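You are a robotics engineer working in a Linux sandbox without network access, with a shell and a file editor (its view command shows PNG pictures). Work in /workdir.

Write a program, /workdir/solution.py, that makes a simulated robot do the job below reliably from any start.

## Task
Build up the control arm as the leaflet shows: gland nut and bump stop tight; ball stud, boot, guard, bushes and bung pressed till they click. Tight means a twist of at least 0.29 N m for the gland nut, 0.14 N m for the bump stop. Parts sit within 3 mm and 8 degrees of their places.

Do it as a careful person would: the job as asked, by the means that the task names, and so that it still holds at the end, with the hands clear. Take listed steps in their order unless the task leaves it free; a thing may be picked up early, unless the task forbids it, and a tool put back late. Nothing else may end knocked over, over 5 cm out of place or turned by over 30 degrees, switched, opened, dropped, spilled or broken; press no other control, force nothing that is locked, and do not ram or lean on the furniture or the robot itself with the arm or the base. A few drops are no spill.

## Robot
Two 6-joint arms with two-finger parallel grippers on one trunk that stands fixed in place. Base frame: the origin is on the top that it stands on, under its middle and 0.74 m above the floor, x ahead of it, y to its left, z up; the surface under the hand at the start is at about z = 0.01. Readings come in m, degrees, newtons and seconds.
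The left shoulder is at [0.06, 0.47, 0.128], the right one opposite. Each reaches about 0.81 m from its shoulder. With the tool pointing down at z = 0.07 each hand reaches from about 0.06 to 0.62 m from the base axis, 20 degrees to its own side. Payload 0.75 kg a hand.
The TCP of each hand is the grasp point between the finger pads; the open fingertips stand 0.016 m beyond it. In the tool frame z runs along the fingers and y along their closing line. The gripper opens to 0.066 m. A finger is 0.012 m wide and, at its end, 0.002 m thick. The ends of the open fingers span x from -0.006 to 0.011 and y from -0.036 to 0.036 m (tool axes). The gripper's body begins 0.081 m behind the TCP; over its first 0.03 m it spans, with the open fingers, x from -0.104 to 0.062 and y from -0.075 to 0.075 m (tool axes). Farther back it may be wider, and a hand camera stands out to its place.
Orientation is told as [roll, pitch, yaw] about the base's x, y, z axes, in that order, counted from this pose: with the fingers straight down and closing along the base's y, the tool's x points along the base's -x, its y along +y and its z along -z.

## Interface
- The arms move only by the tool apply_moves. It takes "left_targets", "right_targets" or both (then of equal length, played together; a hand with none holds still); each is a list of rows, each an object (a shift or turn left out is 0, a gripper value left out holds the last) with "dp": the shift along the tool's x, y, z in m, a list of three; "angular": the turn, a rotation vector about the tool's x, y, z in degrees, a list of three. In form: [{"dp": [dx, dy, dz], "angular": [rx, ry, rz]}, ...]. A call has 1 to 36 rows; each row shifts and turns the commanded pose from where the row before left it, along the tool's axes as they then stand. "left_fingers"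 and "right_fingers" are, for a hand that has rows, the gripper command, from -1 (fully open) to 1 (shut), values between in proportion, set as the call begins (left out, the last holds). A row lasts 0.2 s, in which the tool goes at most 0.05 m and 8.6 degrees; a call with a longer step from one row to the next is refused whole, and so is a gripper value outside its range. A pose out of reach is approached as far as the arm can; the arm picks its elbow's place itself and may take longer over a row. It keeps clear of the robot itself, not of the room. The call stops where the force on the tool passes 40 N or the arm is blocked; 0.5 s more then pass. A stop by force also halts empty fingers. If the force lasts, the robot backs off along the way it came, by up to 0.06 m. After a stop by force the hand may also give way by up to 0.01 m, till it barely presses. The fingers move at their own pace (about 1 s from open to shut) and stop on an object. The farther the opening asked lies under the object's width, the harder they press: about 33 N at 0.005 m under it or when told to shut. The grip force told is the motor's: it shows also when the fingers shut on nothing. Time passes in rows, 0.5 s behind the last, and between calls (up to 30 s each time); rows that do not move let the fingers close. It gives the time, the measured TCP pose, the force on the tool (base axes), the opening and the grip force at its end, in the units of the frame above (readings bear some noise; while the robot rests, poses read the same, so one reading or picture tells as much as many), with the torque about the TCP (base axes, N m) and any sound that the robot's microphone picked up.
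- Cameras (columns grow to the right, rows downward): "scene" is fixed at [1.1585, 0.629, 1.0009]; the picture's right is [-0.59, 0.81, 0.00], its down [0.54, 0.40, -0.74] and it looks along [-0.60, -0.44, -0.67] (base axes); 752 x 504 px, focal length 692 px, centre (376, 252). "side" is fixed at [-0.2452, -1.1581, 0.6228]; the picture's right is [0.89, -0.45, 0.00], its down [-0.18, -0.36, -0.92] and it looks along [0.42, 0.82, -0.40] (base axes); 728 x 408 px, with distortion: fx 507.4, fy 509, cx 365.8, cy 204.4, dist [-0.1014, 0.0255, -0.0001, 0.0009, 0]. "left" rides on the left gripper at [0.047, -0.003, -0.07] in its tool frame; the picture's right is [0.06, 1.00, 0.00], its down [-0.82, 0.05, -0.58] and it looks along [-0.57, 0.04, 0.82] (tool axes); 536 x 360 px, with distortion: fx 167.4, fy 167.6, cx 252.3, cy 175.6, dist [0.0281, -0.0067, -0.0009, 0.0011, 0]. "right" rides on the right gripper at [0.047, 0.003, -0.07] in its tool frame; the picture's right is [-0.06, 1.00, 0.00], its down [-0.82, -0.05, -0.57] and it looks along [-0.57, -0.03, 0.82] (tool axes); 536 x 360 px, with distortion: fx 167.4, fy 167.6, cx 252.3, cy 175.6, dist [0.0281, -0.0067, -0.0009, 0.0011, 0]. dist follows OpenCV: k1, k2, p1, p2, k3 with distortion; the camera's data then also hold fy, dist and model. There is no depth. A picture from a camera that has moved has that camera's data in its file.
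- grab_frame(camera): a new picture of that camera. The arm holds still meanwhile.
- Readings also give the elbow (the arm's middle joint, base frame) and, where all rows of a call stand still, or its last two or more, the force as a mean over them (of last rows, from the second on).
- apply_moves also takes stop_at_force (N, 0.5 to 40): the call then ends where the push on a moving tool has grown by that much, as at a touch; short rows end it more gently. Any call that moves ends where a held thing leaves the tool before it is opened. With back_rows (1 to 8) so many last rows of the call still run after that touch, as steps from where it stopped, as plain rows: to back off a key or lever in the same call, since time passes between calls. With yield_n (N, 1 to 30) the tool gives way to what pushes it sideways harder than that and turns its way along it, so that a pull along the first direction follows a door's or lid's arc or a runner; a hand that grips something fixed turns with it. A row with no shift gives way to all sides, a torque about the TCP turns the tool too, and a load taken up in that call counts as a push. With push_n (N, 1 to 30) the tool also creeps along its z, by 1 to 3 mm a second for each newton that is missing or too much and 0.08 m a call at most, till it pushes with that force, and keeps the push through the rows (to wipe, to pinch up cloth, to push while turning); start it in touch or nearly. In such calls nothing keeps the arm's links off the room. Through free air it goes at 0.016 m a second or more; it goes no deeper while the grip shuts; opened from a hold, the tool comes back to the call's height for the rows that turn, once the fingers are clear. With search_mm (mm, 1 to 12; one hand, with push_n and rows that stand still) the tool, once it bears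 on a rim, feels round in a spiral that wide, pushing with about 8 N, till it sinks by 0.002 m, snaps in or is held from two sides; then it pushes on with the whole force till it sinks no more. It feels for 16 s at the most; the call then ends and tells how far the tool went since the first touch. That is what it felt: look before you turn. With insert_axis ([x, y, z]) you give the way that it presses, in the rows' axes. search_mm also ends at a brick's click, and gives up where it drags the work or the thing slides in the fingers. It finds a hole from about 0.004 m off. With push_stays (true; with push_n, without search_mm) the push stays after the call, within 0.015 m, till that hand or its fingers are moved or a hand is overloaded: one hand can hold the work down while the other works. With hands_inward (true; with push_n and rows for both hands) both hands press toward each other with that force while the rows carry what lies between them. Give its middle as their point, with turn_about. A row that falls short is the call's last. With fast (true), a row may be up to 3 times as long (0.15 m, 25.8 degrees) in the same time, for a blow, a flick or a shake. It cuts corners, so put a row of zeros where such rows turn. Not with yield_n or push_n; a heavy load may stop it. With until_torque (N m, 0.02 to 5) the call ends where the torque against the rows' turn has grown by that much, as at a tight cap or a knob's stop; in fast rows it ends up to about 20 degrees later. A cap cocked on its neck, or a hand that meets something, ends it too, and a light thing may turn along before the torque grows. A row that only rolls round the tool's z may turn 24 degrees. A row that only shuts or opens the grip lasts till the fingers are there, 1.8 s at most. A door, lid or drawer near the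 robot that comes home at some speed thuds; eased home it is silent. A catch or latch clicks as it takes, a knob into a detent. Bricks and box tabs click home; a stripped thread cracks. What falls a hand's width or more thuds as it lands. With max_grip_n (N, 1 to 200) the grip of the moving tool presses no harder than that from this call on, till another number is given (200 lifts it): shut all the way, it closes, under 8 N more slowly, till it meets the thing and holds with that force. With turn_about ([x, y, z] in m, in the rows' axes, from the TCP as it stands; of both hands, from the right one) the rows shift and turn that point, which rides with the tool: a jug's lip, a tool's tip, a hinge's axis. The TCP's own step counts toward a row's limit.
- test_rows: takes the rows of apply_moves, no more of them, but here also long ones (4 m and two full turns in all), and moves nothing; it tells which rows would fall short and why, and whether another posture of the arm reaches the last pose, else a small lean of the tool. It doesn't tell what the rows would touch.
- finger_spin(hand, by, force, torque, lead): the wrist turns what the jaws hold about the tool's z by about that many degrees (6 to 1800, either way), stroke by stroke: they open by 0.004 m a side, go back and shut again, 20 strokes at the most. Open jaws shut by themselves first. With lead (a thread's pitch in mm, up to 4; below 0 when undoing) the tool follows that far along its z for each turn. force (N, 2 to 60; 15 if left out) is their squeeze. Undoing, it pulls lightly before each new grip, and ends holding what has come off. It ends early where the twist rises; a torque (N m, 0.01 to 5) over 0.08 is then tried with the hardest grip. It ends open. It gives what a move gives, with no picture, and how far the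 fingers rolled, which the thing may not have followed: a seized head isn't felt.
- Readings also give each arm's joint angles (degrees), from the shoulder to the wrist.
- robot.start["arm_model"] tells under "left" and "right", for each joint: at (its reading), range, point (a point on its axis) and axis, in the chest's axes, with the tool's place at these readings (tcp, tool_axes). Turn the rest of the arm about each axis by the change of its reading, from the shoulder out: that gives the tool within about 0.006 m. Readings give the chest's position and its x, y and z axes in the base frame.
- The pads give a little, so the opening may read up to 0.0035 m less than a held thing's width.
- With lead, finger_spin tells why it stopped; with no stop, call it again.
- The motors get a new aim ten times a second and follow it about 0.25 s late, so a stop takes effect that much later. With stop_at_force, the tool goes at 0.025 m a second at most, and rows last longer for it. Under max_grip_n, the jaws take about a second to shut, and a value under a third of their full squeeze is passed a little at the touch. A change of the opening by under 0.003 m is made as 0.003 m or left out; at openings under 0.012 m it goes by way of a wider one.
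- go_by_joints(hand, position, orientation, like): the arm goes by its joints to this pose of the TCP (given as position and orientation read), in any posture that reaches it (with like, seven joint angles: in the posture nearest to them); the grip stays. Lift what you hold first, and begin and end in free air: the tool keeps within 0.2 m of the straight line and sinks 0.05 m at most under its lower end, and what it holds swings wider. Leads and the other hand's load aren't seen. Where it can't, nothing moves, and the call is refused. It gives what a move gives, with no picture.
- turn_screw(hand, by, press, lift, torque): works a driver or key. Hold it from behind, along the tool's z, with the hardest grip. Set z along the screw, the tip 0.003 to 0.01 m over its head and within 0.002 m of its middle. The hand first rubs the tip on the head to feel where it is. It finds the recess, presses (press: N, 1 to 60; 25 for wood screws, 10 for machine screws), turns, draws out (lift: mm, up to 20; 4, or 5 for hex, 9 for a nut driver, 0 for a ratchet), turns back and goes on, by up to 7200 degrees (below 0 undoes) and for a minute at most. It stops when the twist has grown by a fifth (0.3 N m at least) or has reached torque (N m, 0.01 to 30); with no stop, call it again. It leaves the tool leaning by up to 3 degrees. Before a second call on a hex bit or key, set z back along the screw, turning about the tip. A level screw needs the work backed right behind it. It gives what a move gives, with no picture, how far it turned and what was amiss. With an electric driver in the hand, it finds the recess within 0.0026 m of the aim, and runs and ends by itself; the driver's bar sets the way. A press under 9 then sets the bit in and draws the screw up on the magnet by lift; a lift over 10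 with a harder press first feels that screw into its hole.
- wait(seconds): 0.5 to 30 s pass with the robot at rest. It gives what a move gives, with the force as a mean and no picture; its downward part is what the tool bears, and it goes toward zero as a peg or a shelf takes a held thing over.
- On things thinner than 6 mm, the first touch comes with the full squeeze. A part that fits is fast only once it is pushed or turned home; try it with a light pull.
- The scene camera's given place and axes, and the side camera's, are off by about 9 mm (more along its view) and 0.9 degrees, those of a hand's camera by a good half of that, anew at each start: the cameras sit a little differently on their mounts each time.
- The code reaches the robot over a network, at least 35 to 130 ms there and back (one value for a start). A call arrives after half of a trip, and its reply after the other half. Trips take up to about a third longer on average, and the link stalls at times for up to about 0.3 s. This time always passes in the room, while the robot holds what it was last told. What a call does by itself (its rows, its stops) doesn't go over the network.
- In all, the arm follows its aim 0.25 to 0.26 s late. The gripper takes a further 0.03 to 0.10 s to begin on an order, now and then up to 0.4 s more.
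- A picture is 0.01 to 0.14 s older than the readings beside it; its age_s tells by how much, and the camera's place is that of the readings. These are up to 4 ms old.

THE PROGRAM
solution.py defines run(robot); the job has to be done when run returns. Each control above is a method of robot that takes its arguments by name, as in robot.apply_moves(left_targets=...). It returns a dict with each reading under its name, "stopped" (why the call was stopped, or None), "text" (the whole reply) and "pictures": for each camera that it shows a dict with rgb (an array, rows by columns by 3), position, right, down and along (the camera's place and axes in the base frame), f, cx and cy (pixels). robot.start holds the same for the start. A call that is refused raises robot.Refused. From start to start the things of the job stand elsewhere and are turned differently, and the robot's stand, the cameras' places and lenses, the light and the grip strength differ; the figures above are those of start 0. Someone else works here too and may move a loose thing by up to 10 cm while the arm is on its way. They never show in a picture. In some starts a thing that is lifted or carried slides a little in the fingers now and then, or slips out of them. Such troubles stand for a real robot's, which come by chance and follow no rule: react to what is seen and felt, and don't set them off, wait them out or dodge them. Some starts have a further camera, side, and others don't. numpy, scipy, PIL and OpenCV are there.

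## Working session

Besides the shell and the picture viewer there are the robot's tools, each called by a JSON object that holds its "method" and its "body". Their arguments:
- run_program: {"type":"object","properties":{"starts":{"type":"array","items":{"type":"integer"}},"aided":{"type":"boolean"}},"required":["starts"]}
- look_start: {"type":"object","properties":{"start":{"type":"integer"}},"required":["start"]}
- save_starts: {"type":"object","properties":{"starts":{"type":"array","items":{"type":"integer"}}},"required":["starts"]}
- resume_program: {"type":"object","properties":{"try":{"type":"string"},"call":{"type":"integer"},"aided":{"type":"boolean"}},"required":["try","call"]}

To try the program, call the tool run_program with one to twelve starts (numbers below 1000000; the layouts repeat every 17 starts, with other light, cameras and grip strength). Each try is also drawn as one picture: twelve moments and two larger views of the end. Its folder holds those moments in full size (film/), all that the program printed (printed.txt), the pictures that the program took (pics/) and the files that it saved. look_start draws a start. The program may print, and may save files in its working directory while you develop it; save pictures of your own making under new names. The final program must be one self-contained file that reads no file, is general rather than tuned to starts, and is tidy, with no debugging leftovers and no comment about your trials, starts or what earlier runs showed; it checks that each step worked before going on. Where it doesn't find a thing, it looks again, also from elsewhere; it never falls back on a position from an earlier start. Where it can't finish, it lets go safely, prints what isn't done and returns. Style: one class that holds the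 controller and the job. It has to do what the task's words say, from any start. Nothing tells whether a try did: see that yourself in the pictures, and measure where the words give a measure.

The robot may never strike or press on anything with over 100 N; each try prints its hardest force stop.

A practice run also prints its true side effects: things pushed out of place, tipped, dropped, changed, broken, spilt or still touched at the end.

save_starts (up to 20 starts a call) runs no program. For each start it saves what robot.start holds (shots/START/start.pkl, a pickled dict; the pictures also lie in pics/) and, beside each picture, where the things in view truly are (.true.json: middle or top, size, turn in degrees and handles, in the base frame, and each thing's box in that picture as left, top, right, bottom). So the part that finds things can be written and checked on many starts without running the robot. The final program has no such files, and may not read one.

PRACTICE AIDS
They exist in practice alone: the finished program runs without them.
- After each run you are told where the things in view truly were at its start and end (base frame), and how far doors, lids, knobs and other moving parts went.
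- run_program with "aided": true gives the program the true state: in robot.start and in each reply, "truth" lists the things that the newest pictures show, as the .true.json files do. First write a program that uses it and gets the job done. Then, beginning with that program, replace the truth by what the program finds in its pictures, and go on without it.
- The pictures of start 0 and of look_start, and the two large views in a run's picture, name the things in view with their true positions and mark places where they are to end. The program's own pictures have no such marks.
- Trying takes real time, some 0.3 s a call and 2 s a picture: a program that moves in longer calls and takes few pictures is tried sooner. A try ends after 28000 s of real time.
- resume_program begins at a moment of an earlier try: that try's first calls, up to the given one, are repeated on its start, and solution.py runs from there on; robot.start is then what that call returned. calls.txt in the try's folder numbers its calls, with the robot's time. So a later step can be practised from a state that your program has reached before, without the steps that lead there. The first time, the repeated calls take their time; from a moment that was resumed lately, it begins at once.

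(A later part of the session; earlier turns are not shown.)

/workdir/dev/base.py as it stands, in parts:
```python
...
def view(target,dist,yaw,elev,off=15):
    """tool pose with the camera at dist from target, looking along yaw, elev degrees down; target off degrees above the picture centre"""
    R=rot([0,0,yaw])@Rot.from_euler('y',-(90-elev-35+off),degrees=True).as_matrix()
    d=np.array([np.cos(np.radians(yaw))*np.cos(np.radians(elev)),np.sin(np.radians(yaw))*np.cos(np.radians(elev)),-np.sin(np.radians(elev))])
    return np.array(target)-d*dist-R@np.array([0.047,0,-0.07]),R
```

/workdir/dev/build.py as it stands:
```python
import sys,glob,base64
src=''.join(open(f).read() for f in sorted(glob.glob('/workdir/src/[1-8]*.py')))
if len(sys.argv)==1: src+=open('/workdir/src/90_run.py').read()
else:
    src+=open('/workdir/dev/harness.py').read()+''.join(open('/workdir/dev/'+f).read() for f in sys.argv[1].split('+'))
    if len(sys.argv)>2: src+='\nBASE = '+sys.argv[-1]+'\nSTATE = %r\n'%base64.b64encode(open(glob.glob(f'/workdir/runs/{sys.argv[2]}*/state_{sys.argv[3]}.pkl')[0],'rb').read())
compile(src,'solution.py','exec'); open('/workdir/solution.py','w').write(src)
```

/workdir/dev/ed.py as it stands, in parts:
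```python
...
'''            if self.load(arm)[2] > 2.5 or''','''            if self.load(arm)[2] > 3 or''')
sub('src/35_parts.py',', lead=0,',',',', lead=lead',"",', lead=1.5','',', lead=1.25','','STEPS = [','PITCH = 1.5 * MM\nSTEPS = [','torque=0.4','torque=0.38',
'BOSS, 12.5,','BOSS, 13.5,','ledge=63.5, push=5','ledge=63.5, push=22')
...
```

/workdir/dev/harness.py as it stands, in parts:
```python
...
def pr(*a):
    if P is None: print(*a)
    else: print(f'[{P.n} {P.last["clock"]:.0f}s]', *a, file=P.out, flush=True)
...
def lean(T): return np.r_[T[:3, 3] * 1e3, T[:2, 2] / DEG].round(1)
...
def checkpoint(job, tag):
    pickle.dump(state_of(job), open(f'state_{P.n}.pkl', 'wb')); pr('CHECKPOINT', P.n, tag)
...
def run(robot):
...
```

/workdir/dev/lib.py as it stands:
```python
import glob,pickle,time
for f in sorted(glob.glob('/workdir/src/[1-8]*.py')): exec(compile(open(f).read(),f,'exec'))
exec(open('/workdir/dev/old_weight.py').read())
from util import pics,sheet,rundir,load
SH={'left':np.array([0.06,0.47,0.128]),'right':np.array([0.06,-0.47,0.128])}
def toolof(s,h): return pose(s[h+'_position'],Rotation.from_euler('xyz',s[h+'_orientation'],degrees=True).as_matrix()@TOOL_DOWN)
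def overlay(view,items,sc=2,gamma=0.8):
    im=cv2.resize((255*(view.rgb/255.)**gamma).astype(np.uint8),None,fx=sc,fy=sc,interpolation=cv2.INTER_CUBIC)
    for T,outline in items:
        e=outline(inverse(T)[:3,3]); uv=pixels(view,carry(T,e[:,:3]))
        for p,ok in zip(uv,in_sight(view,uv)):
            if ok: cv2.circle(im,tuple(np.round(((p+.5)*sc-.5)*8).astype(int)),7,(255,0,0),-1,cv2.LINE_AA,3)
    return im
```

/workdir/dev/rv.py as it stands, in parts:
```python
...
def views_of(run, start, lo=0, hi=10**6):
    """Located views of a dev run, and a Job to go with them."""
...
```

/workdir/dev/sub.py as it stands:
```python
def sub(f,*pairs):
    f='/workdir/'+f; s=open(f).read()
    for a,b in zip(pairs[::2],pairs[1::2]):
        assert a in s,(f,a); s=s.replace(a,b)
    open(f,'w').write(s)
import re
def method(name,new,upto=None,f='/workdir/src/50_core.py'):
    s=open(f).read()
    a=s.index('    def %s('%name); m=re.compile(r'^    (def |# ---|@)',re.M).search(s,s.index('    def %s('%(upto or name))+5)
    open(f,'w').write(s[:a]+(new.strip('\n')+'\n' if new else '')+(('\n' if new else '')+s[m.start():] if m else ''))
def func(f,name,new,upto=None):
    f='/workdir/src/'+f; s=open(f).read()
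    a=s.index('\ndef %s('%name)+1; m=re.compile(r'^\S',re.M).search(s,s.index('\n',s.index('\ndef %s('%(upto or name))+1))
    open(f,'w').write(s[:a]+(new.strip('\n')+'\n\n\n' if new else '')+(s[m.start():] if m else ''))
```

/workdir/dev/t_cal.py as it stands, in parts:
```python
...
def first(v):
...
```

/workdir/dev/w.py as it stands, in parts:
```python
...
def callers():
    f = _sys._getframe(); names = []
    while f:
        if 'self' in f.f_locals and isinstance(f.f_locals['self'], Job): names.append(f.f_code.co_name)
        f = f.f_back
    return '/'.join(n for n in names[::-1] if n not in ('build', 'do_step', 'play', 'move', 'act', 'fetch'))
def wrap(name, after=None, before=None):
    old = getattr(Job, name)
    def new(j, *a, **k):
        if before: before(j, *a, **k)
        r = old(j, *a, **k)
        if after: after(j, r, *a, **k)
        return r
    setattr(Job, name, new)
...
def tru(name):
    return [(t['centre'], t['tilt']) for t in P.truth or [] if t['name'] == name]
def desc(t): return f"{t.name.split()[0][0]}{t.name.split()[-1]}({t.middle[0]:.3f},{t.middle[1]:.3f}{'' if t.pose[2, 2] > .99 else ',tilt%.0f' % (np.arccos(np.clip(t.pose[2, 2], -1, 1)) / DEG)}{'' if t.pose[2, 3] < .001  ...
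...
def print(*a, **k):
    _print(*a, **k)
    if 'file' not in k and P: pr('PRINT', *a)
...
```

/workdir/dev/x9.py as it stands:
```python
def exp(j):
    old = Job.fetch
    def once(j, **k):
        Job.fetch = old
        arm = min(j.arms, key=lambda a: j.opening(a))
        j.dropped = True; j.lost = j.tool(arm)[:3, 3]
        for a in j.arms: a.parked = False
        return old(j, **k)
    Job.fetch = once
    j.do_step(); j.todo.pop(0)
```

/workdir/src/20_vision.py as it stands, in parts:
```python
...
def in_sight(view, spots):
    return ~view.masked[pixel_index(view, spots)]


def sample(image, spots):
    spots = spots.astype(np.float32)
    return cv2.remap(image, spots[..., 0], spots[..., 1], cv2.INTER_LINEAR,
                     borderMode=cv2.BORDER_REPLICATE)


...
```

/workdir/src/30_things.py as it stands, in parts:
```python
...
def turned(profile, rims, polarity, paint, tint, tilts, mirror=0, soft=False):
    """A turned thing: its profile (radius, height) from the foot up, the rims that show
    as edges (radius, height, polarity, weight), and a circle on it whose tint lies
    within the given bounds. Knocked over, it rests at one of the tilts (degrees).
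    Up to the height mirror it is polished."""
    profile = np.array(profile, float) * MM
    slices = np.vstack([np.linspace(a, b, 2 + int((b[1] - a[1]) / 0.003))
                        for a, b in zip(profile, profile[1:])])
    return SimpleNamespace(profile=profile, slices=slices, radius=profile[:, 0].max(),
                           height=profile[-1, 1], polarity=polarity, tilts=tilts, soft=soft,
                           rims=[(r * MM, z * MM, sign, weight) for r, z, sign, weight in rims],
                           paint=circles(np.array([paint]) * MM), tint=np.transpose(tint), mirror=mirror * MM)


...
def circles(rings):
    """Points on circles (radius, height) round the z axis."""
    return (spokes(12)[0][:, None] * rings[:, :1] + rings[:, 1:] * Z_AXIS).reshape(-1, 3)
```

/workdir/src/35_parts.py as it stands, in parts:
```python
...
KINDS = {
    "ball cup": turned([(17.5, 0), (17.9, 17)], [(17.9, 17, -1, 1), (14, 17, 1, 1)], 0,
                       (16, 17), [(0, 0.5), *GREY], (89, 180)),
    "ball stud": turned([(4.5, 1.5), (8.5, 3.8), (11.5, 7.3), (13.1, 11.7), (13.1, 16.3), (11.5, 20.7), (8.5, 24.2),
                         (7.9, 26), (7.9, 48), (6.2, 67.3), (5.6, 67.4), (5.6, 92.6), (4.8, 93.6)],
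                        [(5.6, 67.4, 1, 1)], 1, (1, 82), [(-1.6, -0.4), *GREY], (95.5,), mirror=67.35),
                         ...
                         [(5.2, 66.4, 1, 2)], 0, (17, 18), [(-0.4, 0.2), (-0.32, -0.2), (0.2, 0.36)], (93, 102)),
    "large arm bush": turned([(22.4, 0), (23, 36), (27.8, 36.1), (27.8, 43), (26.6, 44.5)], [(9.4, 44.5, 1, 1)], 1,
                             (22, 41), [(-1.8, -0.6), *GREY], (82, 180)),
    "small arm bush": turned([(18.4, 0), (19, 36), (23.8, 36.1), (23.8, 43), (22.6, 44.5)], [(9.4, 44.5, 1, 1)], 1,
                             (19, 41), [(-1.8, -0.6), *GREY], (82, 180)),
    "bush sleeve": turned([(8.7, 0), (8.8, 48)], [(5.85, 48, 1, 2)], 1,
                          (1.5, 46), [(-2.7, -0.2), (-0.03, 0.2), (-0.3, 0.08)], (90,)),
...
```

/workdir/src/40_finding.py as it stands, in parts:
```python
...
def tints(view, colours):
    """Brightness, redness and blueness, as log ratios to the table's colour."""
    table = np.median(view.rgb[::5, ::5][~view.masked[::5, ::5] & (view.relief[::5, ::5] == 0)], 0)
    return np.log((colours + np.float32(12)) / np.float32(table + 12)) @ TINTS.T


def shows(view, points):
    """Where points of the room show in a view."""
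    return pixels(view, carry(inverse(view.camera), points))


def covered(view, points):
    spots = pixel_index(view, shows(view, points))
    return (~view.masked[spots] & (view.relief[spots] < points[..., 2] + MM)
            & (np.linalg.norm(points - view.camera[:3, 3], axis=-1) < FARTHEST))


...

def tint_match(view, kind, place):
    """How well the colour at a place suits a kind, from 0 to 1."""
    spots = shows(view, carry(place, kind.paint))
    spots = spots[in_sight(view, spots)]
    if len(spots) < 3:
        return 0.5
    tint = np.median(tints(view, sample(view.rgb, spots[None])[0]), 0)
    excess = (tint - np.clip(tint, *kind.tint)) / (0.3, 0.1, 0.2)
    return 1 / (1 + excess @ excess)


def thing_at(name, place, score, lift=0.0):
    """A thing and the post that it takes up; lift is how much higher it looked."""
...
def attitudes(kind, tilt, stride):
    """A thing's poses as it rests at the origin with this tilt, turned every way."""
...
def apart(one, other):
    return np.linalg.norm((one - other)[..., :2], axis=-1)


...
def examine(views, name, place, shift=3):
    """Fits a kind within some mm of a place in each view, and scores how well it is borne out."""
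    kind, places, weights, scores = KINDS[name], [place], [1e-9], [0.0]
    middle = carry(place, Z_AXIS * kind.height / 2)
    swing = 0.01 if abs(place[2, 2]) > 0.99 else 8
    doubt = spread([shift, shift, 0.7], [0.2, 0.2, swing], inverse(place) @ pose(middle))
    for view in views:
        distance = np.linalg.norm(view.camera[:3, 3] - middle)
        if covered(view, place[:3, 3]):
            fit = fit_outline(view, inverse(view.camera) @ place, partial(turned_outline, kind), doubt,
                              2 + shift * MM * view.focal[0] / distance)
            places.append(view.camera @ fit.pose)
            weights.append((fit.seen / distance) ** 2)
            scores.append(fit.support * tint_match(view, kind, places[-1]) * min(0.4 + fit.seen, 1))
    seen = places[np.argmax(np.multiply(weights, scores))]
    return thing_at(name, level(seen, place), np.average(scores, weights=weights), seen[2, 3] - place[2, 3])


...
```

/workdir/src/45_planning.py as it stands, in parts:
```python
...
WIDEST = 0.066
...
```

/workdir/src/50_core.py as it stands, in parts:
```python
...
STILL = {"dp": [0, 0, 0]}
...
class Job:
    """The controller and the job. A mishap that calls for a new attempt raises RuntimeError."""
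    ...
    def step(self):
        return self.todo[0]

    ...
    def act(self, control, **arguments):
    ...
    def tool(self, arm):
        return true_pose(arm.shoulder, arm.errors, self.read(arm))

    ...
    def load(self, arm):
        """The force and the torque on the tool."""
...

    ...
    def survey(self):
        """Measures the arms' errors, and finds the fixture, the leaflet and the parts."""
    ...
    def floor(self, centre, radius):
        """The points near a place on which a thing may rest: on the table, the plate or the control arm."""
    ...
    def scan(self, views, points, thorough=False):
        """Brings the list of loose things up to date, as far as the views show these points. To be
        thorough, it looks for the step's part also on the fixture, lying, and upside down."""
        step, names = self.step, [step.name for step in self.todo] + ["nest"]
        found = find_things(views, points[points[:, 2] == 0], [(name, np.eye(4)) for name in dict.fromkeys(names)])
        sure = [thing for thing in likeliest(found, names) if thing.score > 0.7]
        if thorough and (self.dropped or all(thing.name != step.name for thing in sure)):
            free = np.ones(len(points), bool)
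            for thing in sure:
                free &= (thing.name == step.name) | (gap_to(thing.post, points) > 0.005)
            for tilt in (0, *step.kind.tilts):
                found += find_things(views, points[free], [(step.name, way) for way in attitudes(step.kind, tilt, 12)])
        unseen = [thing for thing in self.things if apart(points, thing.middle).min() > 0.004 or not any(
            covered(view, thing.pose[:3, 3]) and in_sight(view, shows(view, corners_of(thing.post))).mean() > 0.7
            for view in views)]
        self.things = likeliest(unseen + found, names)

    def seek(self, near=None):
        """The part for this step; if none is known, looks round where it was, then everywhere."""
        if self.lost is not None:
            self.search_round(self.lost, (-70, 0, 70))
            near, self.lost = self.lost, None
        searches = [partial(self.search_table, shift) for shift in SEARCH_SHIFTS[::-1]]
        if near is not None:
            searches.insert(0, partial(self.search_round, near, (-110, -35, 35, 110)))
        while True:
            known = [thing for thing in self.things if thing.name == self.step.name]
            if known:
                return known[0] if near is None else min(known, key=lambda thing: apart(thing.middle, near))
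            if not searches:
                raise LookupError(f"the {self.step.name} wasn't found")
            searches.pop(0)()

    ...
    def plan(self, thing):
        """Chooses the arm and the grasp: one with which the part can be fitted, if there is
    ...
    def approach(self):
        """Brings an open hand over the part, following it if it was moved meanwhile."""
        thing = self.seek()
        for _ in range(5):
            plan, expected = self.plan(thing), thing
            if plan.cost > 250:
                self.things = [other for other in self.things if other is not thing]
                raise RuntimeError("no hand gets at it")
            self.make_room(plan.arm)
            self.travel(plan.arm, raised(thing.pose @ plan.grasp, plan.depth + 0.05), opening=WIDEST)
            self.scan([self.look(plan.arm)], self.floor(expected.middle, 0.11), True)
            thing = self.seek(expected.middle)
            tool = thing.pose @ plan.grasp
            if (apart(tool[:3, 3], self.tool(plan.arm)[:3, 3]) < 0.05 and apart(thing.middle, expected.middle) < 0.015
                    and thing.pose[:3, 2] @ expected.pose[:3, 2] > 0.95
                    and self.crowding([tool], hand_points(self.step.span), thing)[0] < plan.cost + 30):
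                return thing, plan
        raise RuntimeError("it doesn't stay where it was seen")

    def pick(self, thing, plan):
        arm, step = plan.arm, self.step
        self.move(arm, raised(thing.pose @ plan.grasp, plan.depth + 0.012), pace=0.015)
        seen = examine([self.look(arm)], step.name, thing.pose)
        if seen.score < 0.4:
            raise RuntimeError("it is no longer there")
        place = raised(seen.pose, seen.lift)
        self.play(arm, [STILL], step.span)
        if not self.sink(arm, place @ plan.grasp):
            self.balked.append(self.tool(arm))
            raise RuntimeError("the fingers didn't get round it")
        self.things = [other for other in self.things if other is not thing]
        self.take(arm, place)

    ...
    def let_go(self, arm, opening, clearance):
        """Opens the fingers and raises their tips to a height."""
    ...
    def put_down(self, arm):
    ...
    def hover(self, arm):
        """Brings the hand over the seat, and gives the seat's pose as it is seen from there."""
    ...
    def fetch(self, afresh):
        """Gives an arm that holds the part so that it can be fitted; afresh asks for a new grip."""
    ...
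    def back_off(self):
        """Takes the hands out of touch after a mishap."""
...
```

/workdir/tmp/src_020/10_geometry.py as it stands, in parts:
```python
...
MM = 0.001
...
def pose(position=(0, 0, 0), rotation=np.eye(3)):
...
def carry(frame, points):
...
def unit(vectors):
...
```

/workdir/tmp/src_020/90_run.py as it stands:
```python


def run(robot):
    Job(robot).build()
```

View /workdir/tmp/a.png

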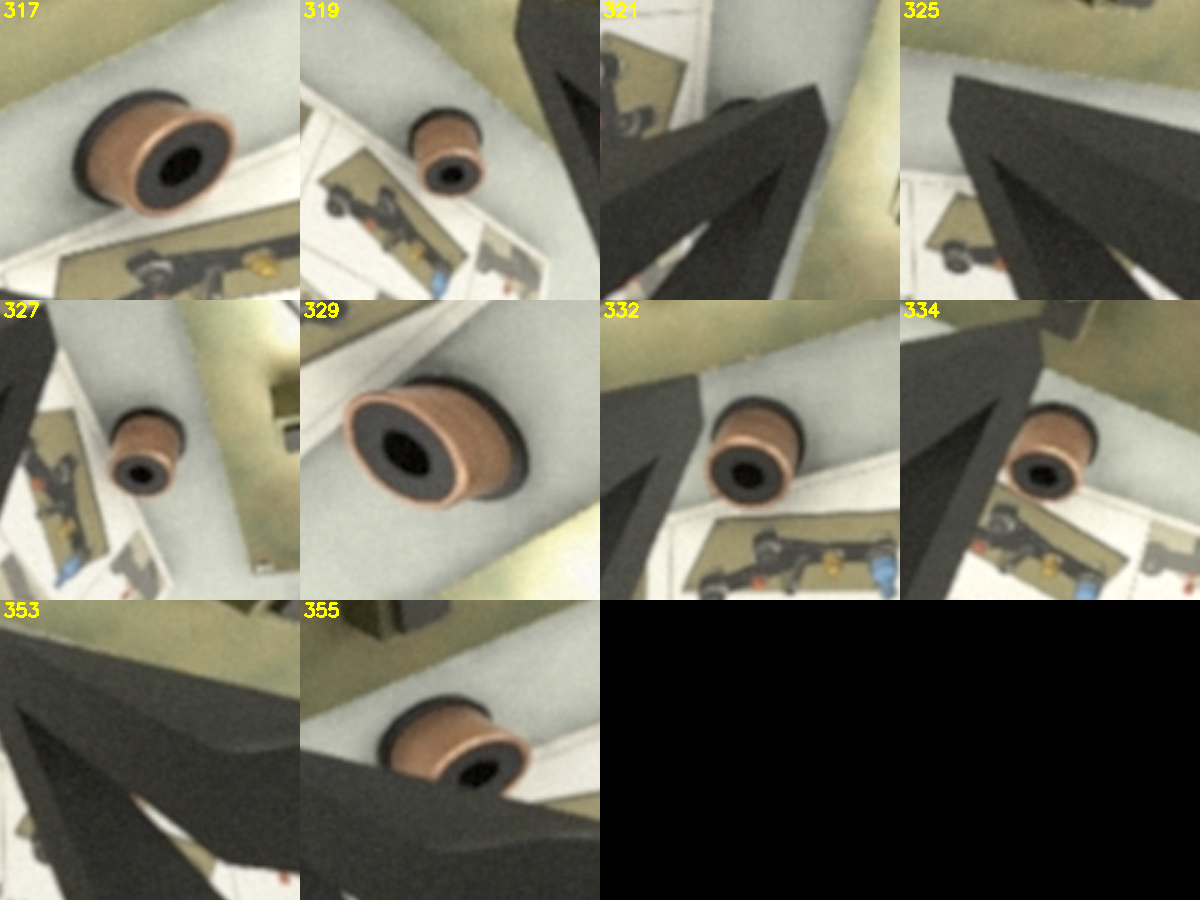

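```bash
cd /workdir/dev; python3 - <<'E'
from rv import *
j,V=views_of(23,22,314,330)
k=KINDS['large arm bush']; T=pose((0.479,0.073,0))@attitudes(k,180,12)[0]
for v in V:
    t=examine([v],'large arm bush',T); print(v.n,round(t.score,2),round(tint_match(v,k,t.pose),2),t.middle)
E
```

```text
317 0.29 0.42 [0.4817 0.0728 0.0222]
319 0.28 0.4 [0.4831 0.0729 0.0222]
321 0.0 0.5 [0.479  0.073  0.0222]
323 0.0 0.5 [0.479  0.073  0.0222]
325 0.0 0.5 [0.479  0.073  0.0222]
327 0.23 0.36 [0.4833 0.0742 0.0222]
329 0.28 0.49 [0.4827 0.0756 0.0222]
```

```bash
cd /workdir/dev; python3 - <<'E'
from sub import *
func('40_finding.py','tint_match','''
def tint_match(view, kind, place):
    """How well the colour at a place suits a kind, from 0 to 1."""
    from_below = unit(view.camera[:3, 3] - place[:3, 3]) @ place[:3, 2] < -0.3
    spots = shows(view, carry(place, circles(kind.paint[[-1 if from_below else 0]])))
    spots = spots[in_sight(view, spots)]
    if len(spots) < 3:
        return 0.5
    tint = np.median(tints(view, sample(view.rgb, spots[None])[0]), 0)
    excess = (tint - np.clip(tint, *kind.tint)) / (0.3, 0.1, 0.2)
    return 1 / (1 + excess @ excess)
''')
sub('src/40_finding.py','if covered(view, place[:3, 3]):','if covered(view, middle):')
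sub('src/30_things.py','paint=circles(np.array([paint]) * MM)','paint=np.reshape(paint, (-1, 2)) * MM',
'''and a circle on it whose tint lies
    within the given bounds. Knocked over, it rests at one of the tilts (degrees).
    Up to the height mirror it is polished."""''','''and a circle on it whose tint lies
    within the given bounds (a second one is for looks from below). Knocked over, it rests
    at one of the tilts (degrees). Up to the height mirror it is polished."""''')
sub('src/35_parts.py','''[(9.4, 44.5, 1, 1)], 1,
                             (22, 41),''','''
                             [(9.4, 44.5, 1, 1), (9.4, 0, 1, 1), (19.5, 0, 1, 1)], 1,
                             [(22, 41), (14, 0)],''','''[(9.4, 44.5, 1, 1)], 1,
                             (19, 41),''','''
                             [(9.4, 44.5, 1, 1), (9.4, 0, 1, 1), (15.5, 0, 1, 1)], 1,
                             [(19, 41), (12, 0)],''',', \n',',\n','[(5.85, 48, 1, 2)]','[(5.85, 48, 1, 2), (5.85, 0, 1, 2)]')
sub('src/50_core.py','''        if seen.score < 0.4:
''','''        if seen.score < 0.4:
            self.forget(thing)
''','''        self.things = [other for other in self.things if other is not thing]
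        self.take''','''        self.forget(thing)
        self.take''','''                self.things = [other for other in self.things if other is not thing]
''','''                self.forget(thing)
''','''    def seek(self''','''    def forget(self, thing):
        self.things = [other for other in self.things if other is not thing]

    def seek(self''','covered(view, thing.pose[:3, 3]) and','covered(view, thing.middle) and')
E
cat > x10.py <<'E'
# drop every part once on its way, recover it, and put it down upright; no fitting
LIMIT = 6000
rng = np.random.default_rng(); ARMED = [False]
_play = Job.play
def play(j, arm, rows, opening=None, **o):
    if ARMED[0] and arm.held is not None and 'hover/travel' in callers():
        ARMED[0] = False; k = int(rng.integers(0, min(8, len(rows) - 2)))
        pr('DROP at row', k, 'of', len(rows))
        if k: _play(j, arm, rows[:k])
        j.act('apply_moves', **{arm.hand + '_targets': rows[k:k + 2], arm.hand + '_fingers': -1})
        j.act('apply_moves', **{arm.hand + '_targets': [STILL], arm.hand + '_fingers': 1})
        j.act('apply_moves', **{arm.hand + '_targets': [STILL] * 4})
        rows = [STILL]
    _play(j, arm, rows, opening, **o)
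Job.play = play
wrap('seek', lambda j, r, *a: pr('SEEK', desc(r), tru(r.name)))
NAMES = None
def exp(j):
    if j.fixture is None: j.survey()
    while j.todo:
        if NAMES is None or j.step.name in NAMES:
            checkpoint(j, 'STEP ' + j.step.name); ARMED[0] = True; j.balked, j.dropped, j.lost = [], False, None; res = 'FAIL'
            for attempt in range(5):
                try:
                    if attempt: j.back_off()
                    arm = j.fetch(False)
                    if ARMED[0]: j.hover(arm)
                    res = 'OK'; pr('HELD', tru(j.step.name), lean(j.tool(arm) @ arm.held)); j.put_down(arm); break
                except RuntimeError as e: pr('PRINT', e)
                except LookupError as e: pr('PRINT', e); break
            pr('RESULT', j.step.name, res, attempt, tru(j.step.name))
            for arm in j.arms:
                if arm.held is not None: j.let_go(arm, WIDEST, 0.16)
        j.fitted += [t for t in j.things if t.name == j.step.name][:1]; j.things = [t for t in j.things if t is not j.fitted[-1]] if j.fitted else j.things
        j.todo.pop(0)
E
python3 - <<'E'
from rv import *
j,V=views_of(23,22,314,321)
k=KINDS['large arm bush']; T=pose((0.479,0.073,0))@attitudes(k,180,12)[0]
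for v in V:
    t=examine([v],'large arm bush',T); print(v.n,round(t.score,2),round(tint_match(v,k,t.pose),2),t.middle)
j.dropped=True; t=time.time()
import cProfile,pstats
cProfile.run('j.scan(V,j.floor(np.array([.388,-.106,0]),.25),True)','/tmp/p'); pstats.Stats('/tmp/p').sort_stats('cumtime').print_stats(12)
print([(t.name,t.middle,round(t.score,2),t.pose[2,2].round(2)) for t in j.things])
t=[t for t in j.things if t.name==j.step.name][0]; p=j.plan(t); print(p)
E
```

```text
317 0.76 1.0 [0.4814 0.0726 0.0222]
319 0.72 0.95 [0.4831 0.0733 0.0222]
321 0.0 0.5 [0.479  0.073  0.0222]
Thu Dec 24 15:14:34 2026    /tmp/p

         2663741 function calls (2662223 primitive calls) in 11.211 seconds

   Ordered by: cumulative time
   List reduced from 274 to 12 due to restriction <12>

   ncalls  tottime  percall  cumtime  percall filename:lineno(function)
        1    0.000    0.000   11.211   11.211 {built-in method builtins.exec}
        1    0.000    0.000   11.211   11.211 <string>:1(<module>)
        1    0.007    0.007   11.204   11.204 /workdir/src/50_core.py:281(scan)
        4    0.294    0.074   11.190    2.797 /workdir/src/40_finding.py:98(find_things)
     4098    1.709    0.000    5.030    0.001 /workdir/src/20_vision.py:146(rate_places)
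     4545    1.379    0.000    3.315    0.001 /workdir/src/20_vision.py:265(turned_outline)
     4545    0.219    0.000    2.887    0.001 /workdir/src/20_vision.py:59(project_edges)
    11283    1.649    0.000    1.990    0.000 /workdir/src/20_vision.py:20(pixels)
       24    0.746    0.031    1.258    0.052 /workdir/src/20_vision.py:126(slope_maps)
       46    0.004    0.000    1.123    0.024 /workdir/src/40_finding.py:80(examine)
       64    0.095    0.001    1.023    0.016 /workdir/src/20_vision.py:88(fit_outline)
    34792    0.250    0.000    1.012    0.000 /workdir/src/10_geometry.py:91(unit)


[('drain bung', array([ 0.1466, -0.1328,  0.01  ]), np.float64(0.92), np.float64(1.0)), ('small arm bush', array([ 0.162 , -0.2588,  0.0222]), np.float64(0.92), np.float64(1.0)), ('bush sleeve', array([ 0.4675, -0.1898,  0.024 ]), np.float64(0.85), np.float64(1.0)), ('bush sleeve', array([ 0.4022, -0.3316,  0.024 ]), np.float64(0.84), np.float64(1.0)), ('bump stop', array([ 0.2411, -0.3651,  0.02  ]), np.float64(0.83), np.float64(1.0)), ('nest', array([0.3628, 0.3197, 0.009 ]), np.float64(0.78), np.float64(1.0)), ('large arm bush', array([0.4815, 0.0727, 0.0222]), np.float64(0.74), np.float64(-1.0))]
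namespace(cost=np.float64(85.72847158337042), arm=namespace(hand='left', side=1, errors=array([ 0.0211, -0.0087,  0.014 , -0.0449,  0.0074, -0.002 ,  0.0048,  0.0004,  0.0011, -0.0042,  0.0035]), sightings=[(array([[-0.9999,  0.0007, -0.0119,  0.3016],
       [ 0.0005,  0.9998,  0.0219,  0.0483],
       [ 0.012 ,  0.0219, -0.9997,  0.187 ],
       [ 0.    ,  0.    ,  0.    ,  1.    ]]), array([[-0.9978, -0.0226,  0.0628, -0.0314],
       [-0.0224,  0.9997,  0.0047, -0.0099],
       [-0.0629,  0.0033, -0.998 ,  0.1879],
       [ 0.    ,  0.    ,  0.    ,  1.    ]]), array([[1106.9844,    0.    ,   -0.    ,   -0.    ,   -0.    ,   -0.    ],
       [ 139.5374, 1087.8186,   -0.    ,    0.    ,   -0.    ,    0.    ],
       [  35.9284,  -61.1717, 1525.4203,    0.    ,   -0.    ,    0.    ],
       [  33.644 , -811.1337,  -80.1516,  304.3687,   -0.    ,   -0.    ],
       [1078.767 ,  -35.9654,  -11.2432,   -4.0039,  275.064 ,    0.    ],
       [ -42.1247,  -48.36  ,   19.8588,   -0.1529,   -3.2594,  333.4692]])), (array([[-0.9021, -0.3447,  0.2596,  0.2187],
       [-0.3406,  0.9382,  0.0622, -0.0016],
       [-0.265 , -0.0323, -0.9637,  0.157 ],
       [ 0.    ,  0.    ,  0.    ,  1.    ]]), array([[-0.9038, -0.3664, -0.2211, -0.0712],
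       [-0.3718,  0.9281, -0.0184,  0.0027],
       [ 0.212 ,  0.0655, -0.9751,  0.1766],
       [ 0.    ,  0.    ,  0.    ,  1.    ]]), array([[1048.7426,   -0.    ,    0.    ,   -0.    ,    0.    ,   -0.    ],
       [  -6.4119, 1146.2153,   -0.    ,    0.    ,   -0.    ,    0.    ],
       [-347.9876, -148.5136, 1282.3025,   -0.    ,   -0.    ,    0.    ],
       [-104.3588, -828.7121, -393.8969,  284.2571,   -0.    ,   -0.    ],
       [1059.7175,    3.63  ,  289.1519,   23.0801,  260.6454,    0.    ],
       [  83.9131, -170.4422,   73.17  ,   11.6797,  -24.2209,  290.5696]])), (array([[-0.8537,  0.3403,  0.3941,  0.2209],
       [ 0.317 ,  0.9401, -0.125 ,  0.0997],
       [-0.413 ,  0.0182, -0.9105,  0.1427],
       [ 0.    ,  0.    ,  0.    ,  1.    ]]), array([[-0.8846,  0.2792, -0.3736, -0.0543],
       [ 0.302 ,  0.9533, -0.0024, -0.0306],
       [ 0.3555, -0.1149, -0.9276,  0.1729],
       [ 0.    ,  0.    ,  0.    ,  1.    ]]), array([[1284.0176,    0.    ,    0.    ,   -0.    ,   -0.    ,   -0.    ],
       [ -56.8785, 1118.992 ,   -0.    ,    0.    ,    0.    ,    0.    ],
       [-200.6689, -202.5707, 1566.6997,   -0.    ,    0.    ,    0.    ],
       [ 119.3406, -857.6568,  -39.4917,  288.5169,   -0.    ,   -0.    ],
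       [1023.6108,   33.278 ,  219.3988,  -18.7026,  252.5337,    0.    ],
       [ -86.918 , -179.3602,  -79.6243,  -12.0362,   37.2081,  325.2712]])), (array([[-0.706 ,  0.7082,  0.0071,  0.4036],
       [ 0.7082,  0.706 ,  0.0002,  0.1185],
       [-0.0048,  0.0052, -1.    ,  0.1518],
       [ 0.    ,  0.    ,  0.    ,  1.    ]]), array([[-0.7249,  0.6888,  0.0127,  0.0029],
       [ 0.6877,  0.7245, -0.046 , -0.1049],
       [-0.0409, -0.0246, -0.9989,  0.1588],
       [ 0.    ,  0.    ,  0.    ,  1.    ]]), array([[ 865.7332,   -0.    ,   -0.    ,   -0.    ,    0.    ,    0.    ],
       [ -14.579 ,  952.6398,   -0.    ,    0.    ,   -0.    ,   -0.    ],
       [ 159.9449, -344.5771, 1276.9902,   -0.    ,    0.    ,    0.    ],
       [  66.4129, -702.6374, -562.8207,  308.8747,    0.    ,    0.    ],
       [1018.5407, -249.7019,    4.1672,  -16.0222,  224.7062,    0.    ],
       [ 417.3615,   56.011 ,  -72.9588,    9.9455,   38.0745,  305.5481]])), (array([[ 0.1602,  0.9848, -0.0673,  0.3587],
       [ 0.8976, -0.1737, -0.4052,  0.2215],
       [-0.4107,  0.0045, -0.9117,  0.1592],
       [ 0.    ,  0.    ,  0.    ,  1.    ]]), array([[ 0.1141,  0.8872, -0.4471, -0.0917],
       [ 0.989 , -0.1443, -0.0339, -0.0051],
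       [-0.0946, -0.4383, -0.8939,  0.2283],
       [ 0.    ,  0.    ,  0.    ,  1.    ]]), array([[ 1234.2618,     0.    ,     0.    ,    -0.    ,     0.    ,     0.    ],
       [ -366.4753,   945.9975,    -0.    ,    -0.    ,    -0.    ,    -0.    ],
       [ -211.6702,   146.011 ,  1341.209 ,     0.    ,    -0.    ,    -0.    ],
       [ -183.1086, -1058.7815,    -8.3464,   273.9905,     0.    ,    -0.    ],
       [  696.2673,     2.9209,   318.3785,     4.0884,   294.185 ,     0.    ],
       [  281.3249,    62.0155,    -8.2895,    48.4222,    -1.9885,   280.5638]]))], held=None, parked=False, shoulder=array([0.06  , 0.47  , 0.1282]), stated_mount=array([[ 0.0609, -0.8165, -0.5741,  0.048 ],
       [ 0.9981,  0.0508,  0.0337, -0.0038],
       [ 0.0016, -0.575 ,  0.8181, -0.0693],
       [ 0.    ,  0.    ,  0.    ,  1.    ]]), mount=array([[ 0.0654, -0.8175, -0.5722,  0.0445],
       [ 0.9978,  0.0579,  0.0313, -0.0051],
       [ 0.0075, -0.573 ,  0.8195, -0.0695],
       [ 0.    ,  0.    ,  0.    ,  1.    ]])), grasp=array([[ 0.9077, -0.2588, -0.3304,  0.003 ],
       [ 0.2432,  0.9659, -0.0885,  0.0008],
       [ 0.342 ,  0.    ,  0.9397,  0.0241],
       [ 0.    ,  0.    ,  0.    ,  1.    ]]), depth=np.float64(0.04194462618632336), fitting=False)
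```

```bash
cd /workdir/dev; python3 build.py w.py+x9.py 021_start22 298 314
```

```text
(no output)
```

{"method": "resume_program", "body": {"try": "021_start22", "call": 314, "aided": true}}

```text
start 22: the program ran to its end; ended at 725 s after 171 calls; force stops 0; side effects: none; picture: runs/024_start22/film.png
truly, at the start (base frame, m): ball cup middle [0.094, 0.07, 0.009], turned 2.0 degrees; bearing ring middle [0.536, 0.432, 0.005], turned -60.0 degrees; bush sleeve middle [0.464, -0.189, 0.024], turned -145.0 degrees; bush sleeve middle [0.403, -0.332, 0.024], turned 101.0 degrees; ball stud middle [0.238, 0.317, 0.047], turned -36.0 degrees; gland nut middle [0.255, 0.395, 0.009], turned -20.0 degrees; joint boot middle [0.461, 0.349, 0.012], turned 39.0 degrees; stud guard middle [0.294, 0.602, 0.033], turned -129.0 degrees; small arm bush middle [0.16, -0.258, 0.022], turned -37.0 degrees; large arm bush middle [0.365, -0.224, 0.022], turned 125.0 degrees; bump stop middle [0.242, -0.365, 0.02], turned 66.0 degrees; drain bung middle [0.143, -0.134, 0.01], turned 149.0 degrees; leaflet middle [0.606, 0.04, 0.133], turned -88.0 degrees
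truly, at the end (base frame, m): bush sleeve middle [0.464, -0.189, 0.024], turned -145.0 degrees; bush sleeve middle [0.403, -0.332, 0.024], turned 101.0 degrees; gland nut middle [0.285, 0.2, 0.065], turned -62.0 degrees; stud guard middle [0.285, 0.2, 0.104], turned 150.0 degrees; small arm bush middle [0.16, -0.258, 0.022], turned -37.0 degrees; large arm bush middle [0.385, -0.105, 0.045], turned -75.0 degrees; bump stop middle [0.242, -0.365, 0.02], turned 66.0 degrees; drain bung middle [0.143, -0.134, 0.01], turned 149.0 degrees; leaflet middle [0.608, 0.04, 0.133], turned -88.0 degrees
large arm bush: something is where it was to be put down; trying again
```

```bash
cd /workdir/dev; W=200 ./lg 24 22 320 450 "plan|scan|close|inhand|PRINT|put_down" | grep -v "let_go" | head -70
```

```text
[321 474s] scan + dbung(0.147,-0.133)0.93 bsleeve(0.467,-0.190)0.86 lbush(0.481,0.073,tilt180,z44)0.76 - lbush(0.368,-0.224)0.90
[321 474s] plan lbush(0.481,0.073,tilt180,z44)0.76 left move cost 85.7 lean 160 q [-47. 40. 72. 13. 52. -39.]
[324 497s] scan + lbush(0.482,0.074,tilt180,z44)0.82 -
[326 500s] close lbush(0.482,0.074,tilt180,z44)0.79 lift 0.0 [([0.479, 0.073, 0.022], 180)]
[336 510s] inhand 0.68/72 0.49/36 0.46/46 0.65/67 0.68/72 0.67/71 0.54/58 0.54/27 [0.5, 0.0, 0.3, 0.0, 0.4, -0.0] grip 40.4 at [0.477, 0.077, 0.036] [([0.474, 0.076, 0.037], 178)]
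[337 517s] . l put_down/travel part [133. 39.1 129.6 2.4 -1.6] w53.8 F [-0.7, -0.8, -0.2] 
[338 517s] inhand 0.80/83 [0.3, 0.0, 1.3, -0.1, 0.8, 0.0] grip 39.0 at [0.134, 0.038, 0.106] [([0.131, 0.039, 0.104], 177)]
[338 517s] scan + -
[339 518s] . l put_down/sink part [130.1 39.8 119.9 0.3 -0.3] w53.8 F [0.1, 0.4, 0.4] 
[340 519s] . l put_down/sink part [129.4 40. 106.1 -0.5 0.] w53.8 F [0.4, -0.5, 0.6] 
[341 521s] . l put_down/sink part [131.3 39.8 85.4 -0.2 0.1] w53.8 F [-0.6, -0.7, -0.2] 
[342 522s] . l put_down/sink part [131.9 40.4 66.2 0.2 0.3] w53.8 F [0.3, -0.4, 0.1] 
[343 524s] . l put_down/sink part [128.7 38.7 53.3 0. -0.3] w53.8 F [-0.6, -1.2, -0.3] 
[344 525s] . l put_down/sink part [129.3 40.3 47.2 0.2 -0.3] w53.8 F [-0.7, 1.4, 3.0] 
[345 526s] . l put_down/press part [129.2 40.2 47.1 0.2 -0.3] w53.8 F [0.6, -0.4, 3.9] {'push_n': 3} 
[348 530s] plan lbush(0.130,0.040,tilt180,z44)0.50 left move cost 56.5 lean 142 q [-83. 54. 51. 5. 112. 7.]
[350 534s] scan + lbush(0.130,0.038,tilt180,z44)0.71 -
[352 536s] close lbush(0.130,0.038,tilt180,z44)0.79 lift 1.4 [([0.127, 0.042, 0.023], 179)]
[362 546s] inhand 0.31/27 0.48/50 0.49/50 0.82/75 0.83/75 0.23/16 0.23/15 0.18/15 [2.6, -0.3, 1.1, 0.1, -0.1, 0.0] grip 41.1 at [0.127, 0.047, 0.047] [([0.125, 0.048, 0.045], 178)]
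[363 553s] . l put_down/travel part [150. 50.3 101.1 -49.4 -27.8] w53.8 F [1.9, -3.3, -3.6] 
[364 553s] inhand 0.88/80 [0.2, -0.1, 0.3, -0.1, 0.3, -0.0] grip 40.9 at [0.131, 0.04, 0.104] [([0.128, 0.041, 0.102], 82)]
[364 553s] scan + -
[365 554s] . l put_down/sink part [149.1 50.4 97.5 -49.2 -28.2] w53.8 F [1.4, -0.7, -1.2] 
[366 555s] . l put_down/sink part [149.1 50.9 87.8 -49.1 -28.3] w53.8 F [0.2, -0.3, -0.6] 
[367 556s] . l put_down/sink part [149.4 50.6 67.3 -48.9 -28.7] w53.8 F [0.0, 1.7, -0.6] 
[368 558s] . l put_down/sink part [149.3 51.2 47.7 -49.2 -28.3] w53.8 F [-0.7, 0.3, -0.9] 
[369 559s] . l put_down/sink part [149.3 50.2 32.7 -49.1 -28.3] w53.8 F [0.1, 0.4, -0.2] 
[370 560s] . l put_down/sink part [148.7 51.4 26.6 -49.1 -28.5] w53.8 F [-0.1, -1.0, 0.3] 
[371 561s] . l put_down/sink part [148.4 51.5 24.5 -49.1 -28.4] w53.8 F [-1.1, 0.9, 0.6] 
[372 563s] . l put_down/press part [148.4 51.6 24.2 -49.1 -28.5] w53.8 F [-0.8, 2.9, 3.5] {'push_n': 3} 
[375 566s] plan lbush(0.130,0.040,tilt82,z23)0.50 right move cost 53.6 lean 82 q [84. 35. 75. 0. 70. 54.]
[378 580s] scan + lbush(0.131,0.042,tilt82,z23)0.93 -
[380 583s] close lbush(0.131,0.043,tilt82,z23)0.90 lift 0.1 [([0.127, 0.042, 0.025], 82)]
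[389 592s] inhand 0.83/62 [0.2, -0.2, -0.6, -0.1, 0.0, -0.0] grip 43.9 at [0.13, 0.036, 0.046] [([0.127, 0.035, 0.044], 81)]
[390 604s] . r put_down/travel part [348.6 -467.2 86.4 0.4 56.3] w53.5 F [1.9, 0.4, -0.8] 
[391 604s] inhand 0.82/60 [0.5, 0.0, -0.0, -0.0, 2.6, -0.0] grip 43.5 at [0.349, -0.445, 0.09] [([0.349, -0.444, 0.09], 75)]
[391 604s] scan + -
[392 606s] . r put_down/sink part [350.4 -471.9 84.4 -0. 56.7] w53.5 F [-0.3, -0.7, -0.6] 
[393 607s] . r put_down/sink part [349.9 -472. 71. -0.3 56.8] w53.5 F [-0.3, 0.3, -0.1] 
[394 608s] . r put_down/sink part [350.3 -471.6 51. 0.1 56.8] w53.5 F [0.6, 0.5, 0.0] 
[395 610s] . r put_down/sink part [350.2 -471.1 34.7 -0. 56.7] w53.5 F [-0.2, -0.2, -0.7] 
[396 611s] . r put_down/sink part [349.6 -471.4 26.3 -0.1 56.7] w53.5 F [-0.7, 0.0, -0.4] 
[397 612s] . r put_down/press part [349.4 -471.3 21.4 0. 56.7] w53.5 F [-0.7, 1.6, 5.2] {'push_n': 3} 
[401 617s] plan lbush(0.350,-0.450,tilt82,z23)0.50 right move cost 25.3 lean 62 q [22. 5. 126. -22. 59. -55.]
[403 623s] scan + lbush(0.350,-0.449,tilt82,z23)0.75 -
[405 626s] close lbush(0.349,-0.449,tilt82,z23)0.83 lift -0.9 [([0.348, -0.449, 0.026], 82)]
[415 636s] inhand 0.89/76 [-0.1, 0.0, 1.0, -0.5, -0.6, 0.0] grip 43.0 at [0.345, -0.451, 0.056] [([0.345, -0.45, 0.058], 82)]
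[416 645s] . r put_down/travel part [402.7 -497.2 76. -1.6 -1.2] w53.5 F [-3.3, -0.4, -1.0] 
[417 645s] inhand 0.83/70 [-0.1, -0.0, -0.0, -0.3, -0.2, 0.0] grip 42.9 at [0.402, -0.498, 0.098] [([0.404, -0.496, 0.098], 3)]
[417 645s] scan + -
[418 646s] . r put_down/sink part [401.8 -499.3 70. -0.6 -0.4] w53.5 F [-0.7, -0.2, -0.7] 
[419 648s] . r put_down/sink part [400.3 -501.4 56.7 0.2 0.4] w53.5 F [0.9, 0.3, -0.1] 
[420 649s] . r put_down/sink part [400.3 -501.7 36.7 0. 0.4] w53.5 F [0.9, -0.5, 0.0] 
[421 651s] . r put_down/sink part [403. -500. 24.4 -1.1 -0.1] w53.5 F [2.1, 0.6, 1.8] {'the right wrist leant on something, up to 18 N': ''}
[422 652s] . r put_down/sink part [405.9 -499.6 21.1 -2.3 -0.2] w53.5 F [-2.4, -0.8, 5.2] {'the right wrist leant on something, up to 29 N': ''}
[423 653s] . r put_down/sink part [406.3 -499.3 20. -2.6 -0.2] w53.5 F [-3.6, 0.0, 8.9] {'the right wrist leant on something, up to 37 N': '', 'hardest press of base, trunk or ar
[423 653s] PRINT large arm bush: something is where it was to be put down; trying again
[428 658s] inhand 0.91/77 [0.1, 0.1, 0.1, -0.4, 0.1, 0.0] grip 43.0 at [0.389, -0.501, 0.079] [([0.391, -0.499, 0.078], 3)]
[429 661s] . r put_down/travel part [353.6 -537.4 74. -0.5 -0.4] w53.5 F [4.7, 0.7, -2.5] {'hardest press of base, trunk or arm so far': '38 N'}
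[430 661s] inhand 0.88/75 [-0.0, -0.2, -0.0, -0.3, -0.1, 0.0] grip 43.0 at [0.353, -0.537, 0.096] [([0.355, -0.537, 0.096], 2)]
[430 661s] scan + -
[431 662s] . r put_down/sink part [349.8 -540.1 67.7 -0.6 0.3] w53.5 F [1.3, -0.1, -2.7] {'hardest press of base, trunk or arm so far': '38 N'}
[432 664s] . r put_down/sink part [350.8 -541. 59.3 -0.8 0.2] w53.5 F [0.4, 0.2, 0.7] {'hardest press of base, trunk or arm so far': '38 N'}
[433 665s] . r put_down/sink part [349.8 -539.7 39.2 -0.1 -0.3] w53.5 F [0.6, 0.3, 0.5] {'hardest press of base, trunk or arm so far': '38 N'}
[434 666s] . r put_down/sink part [350.3 -541.4 19.2 0.1 0.1] w53.5 F [0.6, 0.2, -0.4] {'hardest press of base, trunk or arm so far': '38 N'}
[435 668s] . r put_down/sink part [349.2 -541.5 7.5 0.1 0.] w53.5 F [0.3, 0.1, -0.9] {'hardest press of base, trunk or arm so far': '38 N'}
[436 668s] . r put_down/sink part [348.3 -540.7 2.9 0.4 0.1] w53.5 F [-1.6, 0.4, 0.5] {'hardest press of base, trunk or arm so far': '38 N'}
[437 670s] . r put_down/press part [348.5 -539.9 0.1 0.4 -0.] w53.5 F [0.2, 0.2, 4.4] {'push_n': 3} {'hardest press of base, trunk or arm so far': '38 N'}
[440 673s] plan lbush(0.350,-0.540)0.50 right fit cost 0.0 lean 0 q [-14. -1. 126. 0. 55. 1.]
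[442 679s] scan + lbush(0.350,-0.540)0.86 -
```

```bash
cd /workdir/dev; python3 - <<'E'
from rv import *
import json
L=load((24,22))
for e in L:
    if e['name']!='pic' and e['n'] in (420,421,423,437):
        r=e['reply']; T=toolof(r,'right'); print(e['n'],r['right_joint angles'],T[:3,3],'wrist',carry(T,np.array([0,0,-.2])),'x',T[:3,0])
for s in range(17):
    fs=glob.glob(f'../shots/{s}/pics/*.true.json'); seen={}
    for f in fs:
        d=json.load(open(f)); d=d if isinstance(d,list) else d.get('things',d)
        for t in d: seen[t['name']+str(np.round(t.get('centre',t.get('middle')),2))]=t
    b=[t for t in seen.values() if t['name'] not in KINDS and t['name']!='leaflet']
    P=[np.array(t['centre']) for t in seen.values() if t['name'] in KINDS]
    for t in b: print(s,t['name'],t['centre'],t.get('size'),t.get('turn',t.get('yaw')),'nearest part %.2f'%min(apart(p,np.array(t['centre'])) for p in P))
E
```

```text
420 [6.2, 39.1, 0.0, 78.3, -21.0, 118.9, 154.0] [ 0.4055 -0.4954  0.0847] wrist [ 0.5589 -0.4155  0.185 ] x [ 0.4083  0.2989 -0.8625]
421 [6.3, 39.8, 0.0, 78.7, -20.2, 116.7, 154.8] [ 0.4072 -0.494   0.0727] wrist [ 0.5587 -0.4151  0.1767] x [ 0.4255  0.3058 -0.8517]
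423 [6.2, 39.9, 0.0, 78.8, -19.8, 115.4, 155.8] [ 0.4092 -0.4932  0.0685] wrist [ 0.5586 -0.4155  0.1764] x [ 0.4496  0.3021 -0.8406]
437 [1.6, 34.8, 0.0, 95.2, -21.8, 106.6, 155.8] [ 0.3539 -0.5329  0.048 ] wrist [ 0.5099 -0.4573  0.1478] x [ 0.4092  0.2951 -0.8634]
11 parts bin [0.615, -0.63, 0.063] [0.15, 0.235, 0.125] -88.0 nearest part 0.25
```

```bash
cd /workdir/dev; ls ../shots; python3 - <<'E'
from rv import *
import json
for f in sorted(glob.glob('../runs/0[12]*/log.pkl')):
    L=pickle.load(open(f,'rb')); seen={}; first={}
    for e in L:
        for t in (e.get('truth') or []):
            if t['name'] not in KINDS: seen[t['name']]=t
            else: first.setdefault(t['name'],t)
    print(f.split('/')[2],[(t['name'],t['centre'],t.get('size'),t.get('turn'),'%.2f'%min(apart(np.array(p['centre']),np.array(t['centre'])) for p in first.values())) for t in seen.values() if t['name']!='leaflet'])
E
```

```text
0
1
10
11
12
13
14
15
16
2
3
4
5
6
7
8
9
010_start5 [('parts bin', [0.665, -0.48, 0.063], [0.15, 0.235, 0.125], None, '0.35')]
011_start0 [('parts bin', [0.715, -0.63, 0.063], [0.15, 0.235, 0.125], None, '0.33')]
011_start11 [('parts bin', [0.615, -0.63, 0.063], [0.15, 0.235, 0.125], None, '0.25')]
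011_start9 [('parts bin', [0.715, -0.43, 0.063], [0.15, 0.235, 0.125], None, '0.24'), ('gearbox cover', [0.45, -0.92, 0.016], [0.17, 0.122, 0.031], None, '0.59'), ('shaft bearing', [0.33, -0.97, 0.006], [0.04, 0.04, 0.012], None, '0.63')]
012_start0 []
013_start0 [('parts bin', [0.715, -0.63, 0.063], [0.15, 0.235, 0.125], None, '0.33')]
014_start1 [('parts bin', [0.715, -0.53, 0.063], [0.15, 0.235, 0.125], None, '0.32')]
014_start10 [('parts bin', [0.615, -0.58, 0.063], [0.15, 0.235, 0.125], None, '0.36')]
014_start2 [('parts bin', [0.665, -0.48, 0.063], [0.15, 0.235, 0.125], None, '0.37')]
015_start10 [('parts bin', [0.615, -0.58, 0.063], [0.15, 0.235, 0.125], None, '0.36')]
016_start10 []
017_start12 [('parts bin', [0.715, -0.63, 0.063], [0.15, 0.235, 0.125], None, '0.20')]
017_start13 [('parts bin', [0.715, -0.53, 0.063], [0.15, 0.235, 0.125], None, '0.15')]
017_start14 [('parts bin', [0.665, -0.58, 0.063], [0.15, 0.235, 0.125], None, '0.23')]
017_start15 [('parts bin', [0.715, -0.63, 0.063], [0.15, 0.235, 0.125], None, '0.29')]
017_start3 [('parts bin', [0.665, -0.58, 0.063], [0.15, 0.235, 0.125], None, '0.23')]
017_start4 [('parts bin', [0.715, -0.53, 0.063], [0.15, 0.235, 0.125], None, '0.35')]
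017_start5 [('parts bin', [0.665, -0.48, 0.063], [0.15, 0.235, 0.125], None, '0.35'), ('gearbox cover', [0.4, -0.97, 0.016], [0.17, 0.122, 0.031], None, '0.63')]
017_start6 [('parts bin', [0.615, -0.63, 0.063], [0.15, 0.235, 0.125], None, '0.34')]
017_start7 [('parts bin', [0.715, -0.53, 0.063], [0.15, 0.235, 0.125], None, '0.27')]
017_start8 [('parts bin', [0.715, -0.63, 0.063], [0.15, 0.235, 0.125], None, '0.17')]
018_start8 [('parts bin', [0.715, -0.63, 0.063], [0.15, 0.235, 0.125], None, '0.17')]
019_start4 [('parts bin', [0.715, -0.53, 0.063], [0.15, 0.235, 0.125], None, '0.35')]
020_start18 [('parts bin', [0.715, -0.53, 0.063], [0.15, 0.235, 0.125], None, '0.32')]
020_start19 [('parts bin', [0.665, -0.48, 0.063], [0.15, 0.235, 0.125], None, '0.37')]
020_start20 [('parts bin', [0.665, -0.58, 0.063], [0.15, 0.235, 0.125], None, '0.23')]
020_start21 [('parts bin', [0.715, -0.53, 0.063], [0.15, 0.235, 0.125], None, '0.35')]
020_start22 [('parts bin', [0.665, -0.48, 0.063], [0.15, 0.235, 0.125], None, '0.35')]
020_start23 [('parts bin', [0.615, -0.63, 0.063], [0.15, 0.235, 0.125], None, '0.34')]
020_start24 [('parts bin', [0.715, -0.53, 0.063], [0.15, 0.235, 0.125], None, '0.27')]
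020_start26 [('parts bin', [0.715, -0.43, 0.063], [0.15, 0.235, 0.125], None, '0.24')]
020_start27 [('parts bin', [0.615, -0.58, 0.063], [0.15, 0.235, 0.125], None, '0.36')]
020_start28 [('parts bin', [0.615, -0.63, 0.063], [0.15, 0.235, 0.125], None, '0.25')]
021_start22 [('parts bin', [0.665, -0.48, 0.063], [0.15, 0.235, 0.125], None, '0.35')]
022_start22 [('parts bin', [0.665, -0.48, 0.063], [0.15, 0.235, 0.125], None, '0.35')]
023_start22 [('parts bin', [0.665, -0.48, 0.063], [0.15, 0.235, 0.125], None, '0.35'), ('gearbox cover', [0.4, -0.97, 0.016], [0.17, 0.122, 0.031], None, '0.63')]
024_start22 [('parts bin', [0.669, -0.48, 0.063], [0.15, 0.235, 0.125], None, '0.36'), ('gearbox cover', [0.4, -0.97, 0.016], [0.17, 0.122, 0.031], None, '0.63')]
```

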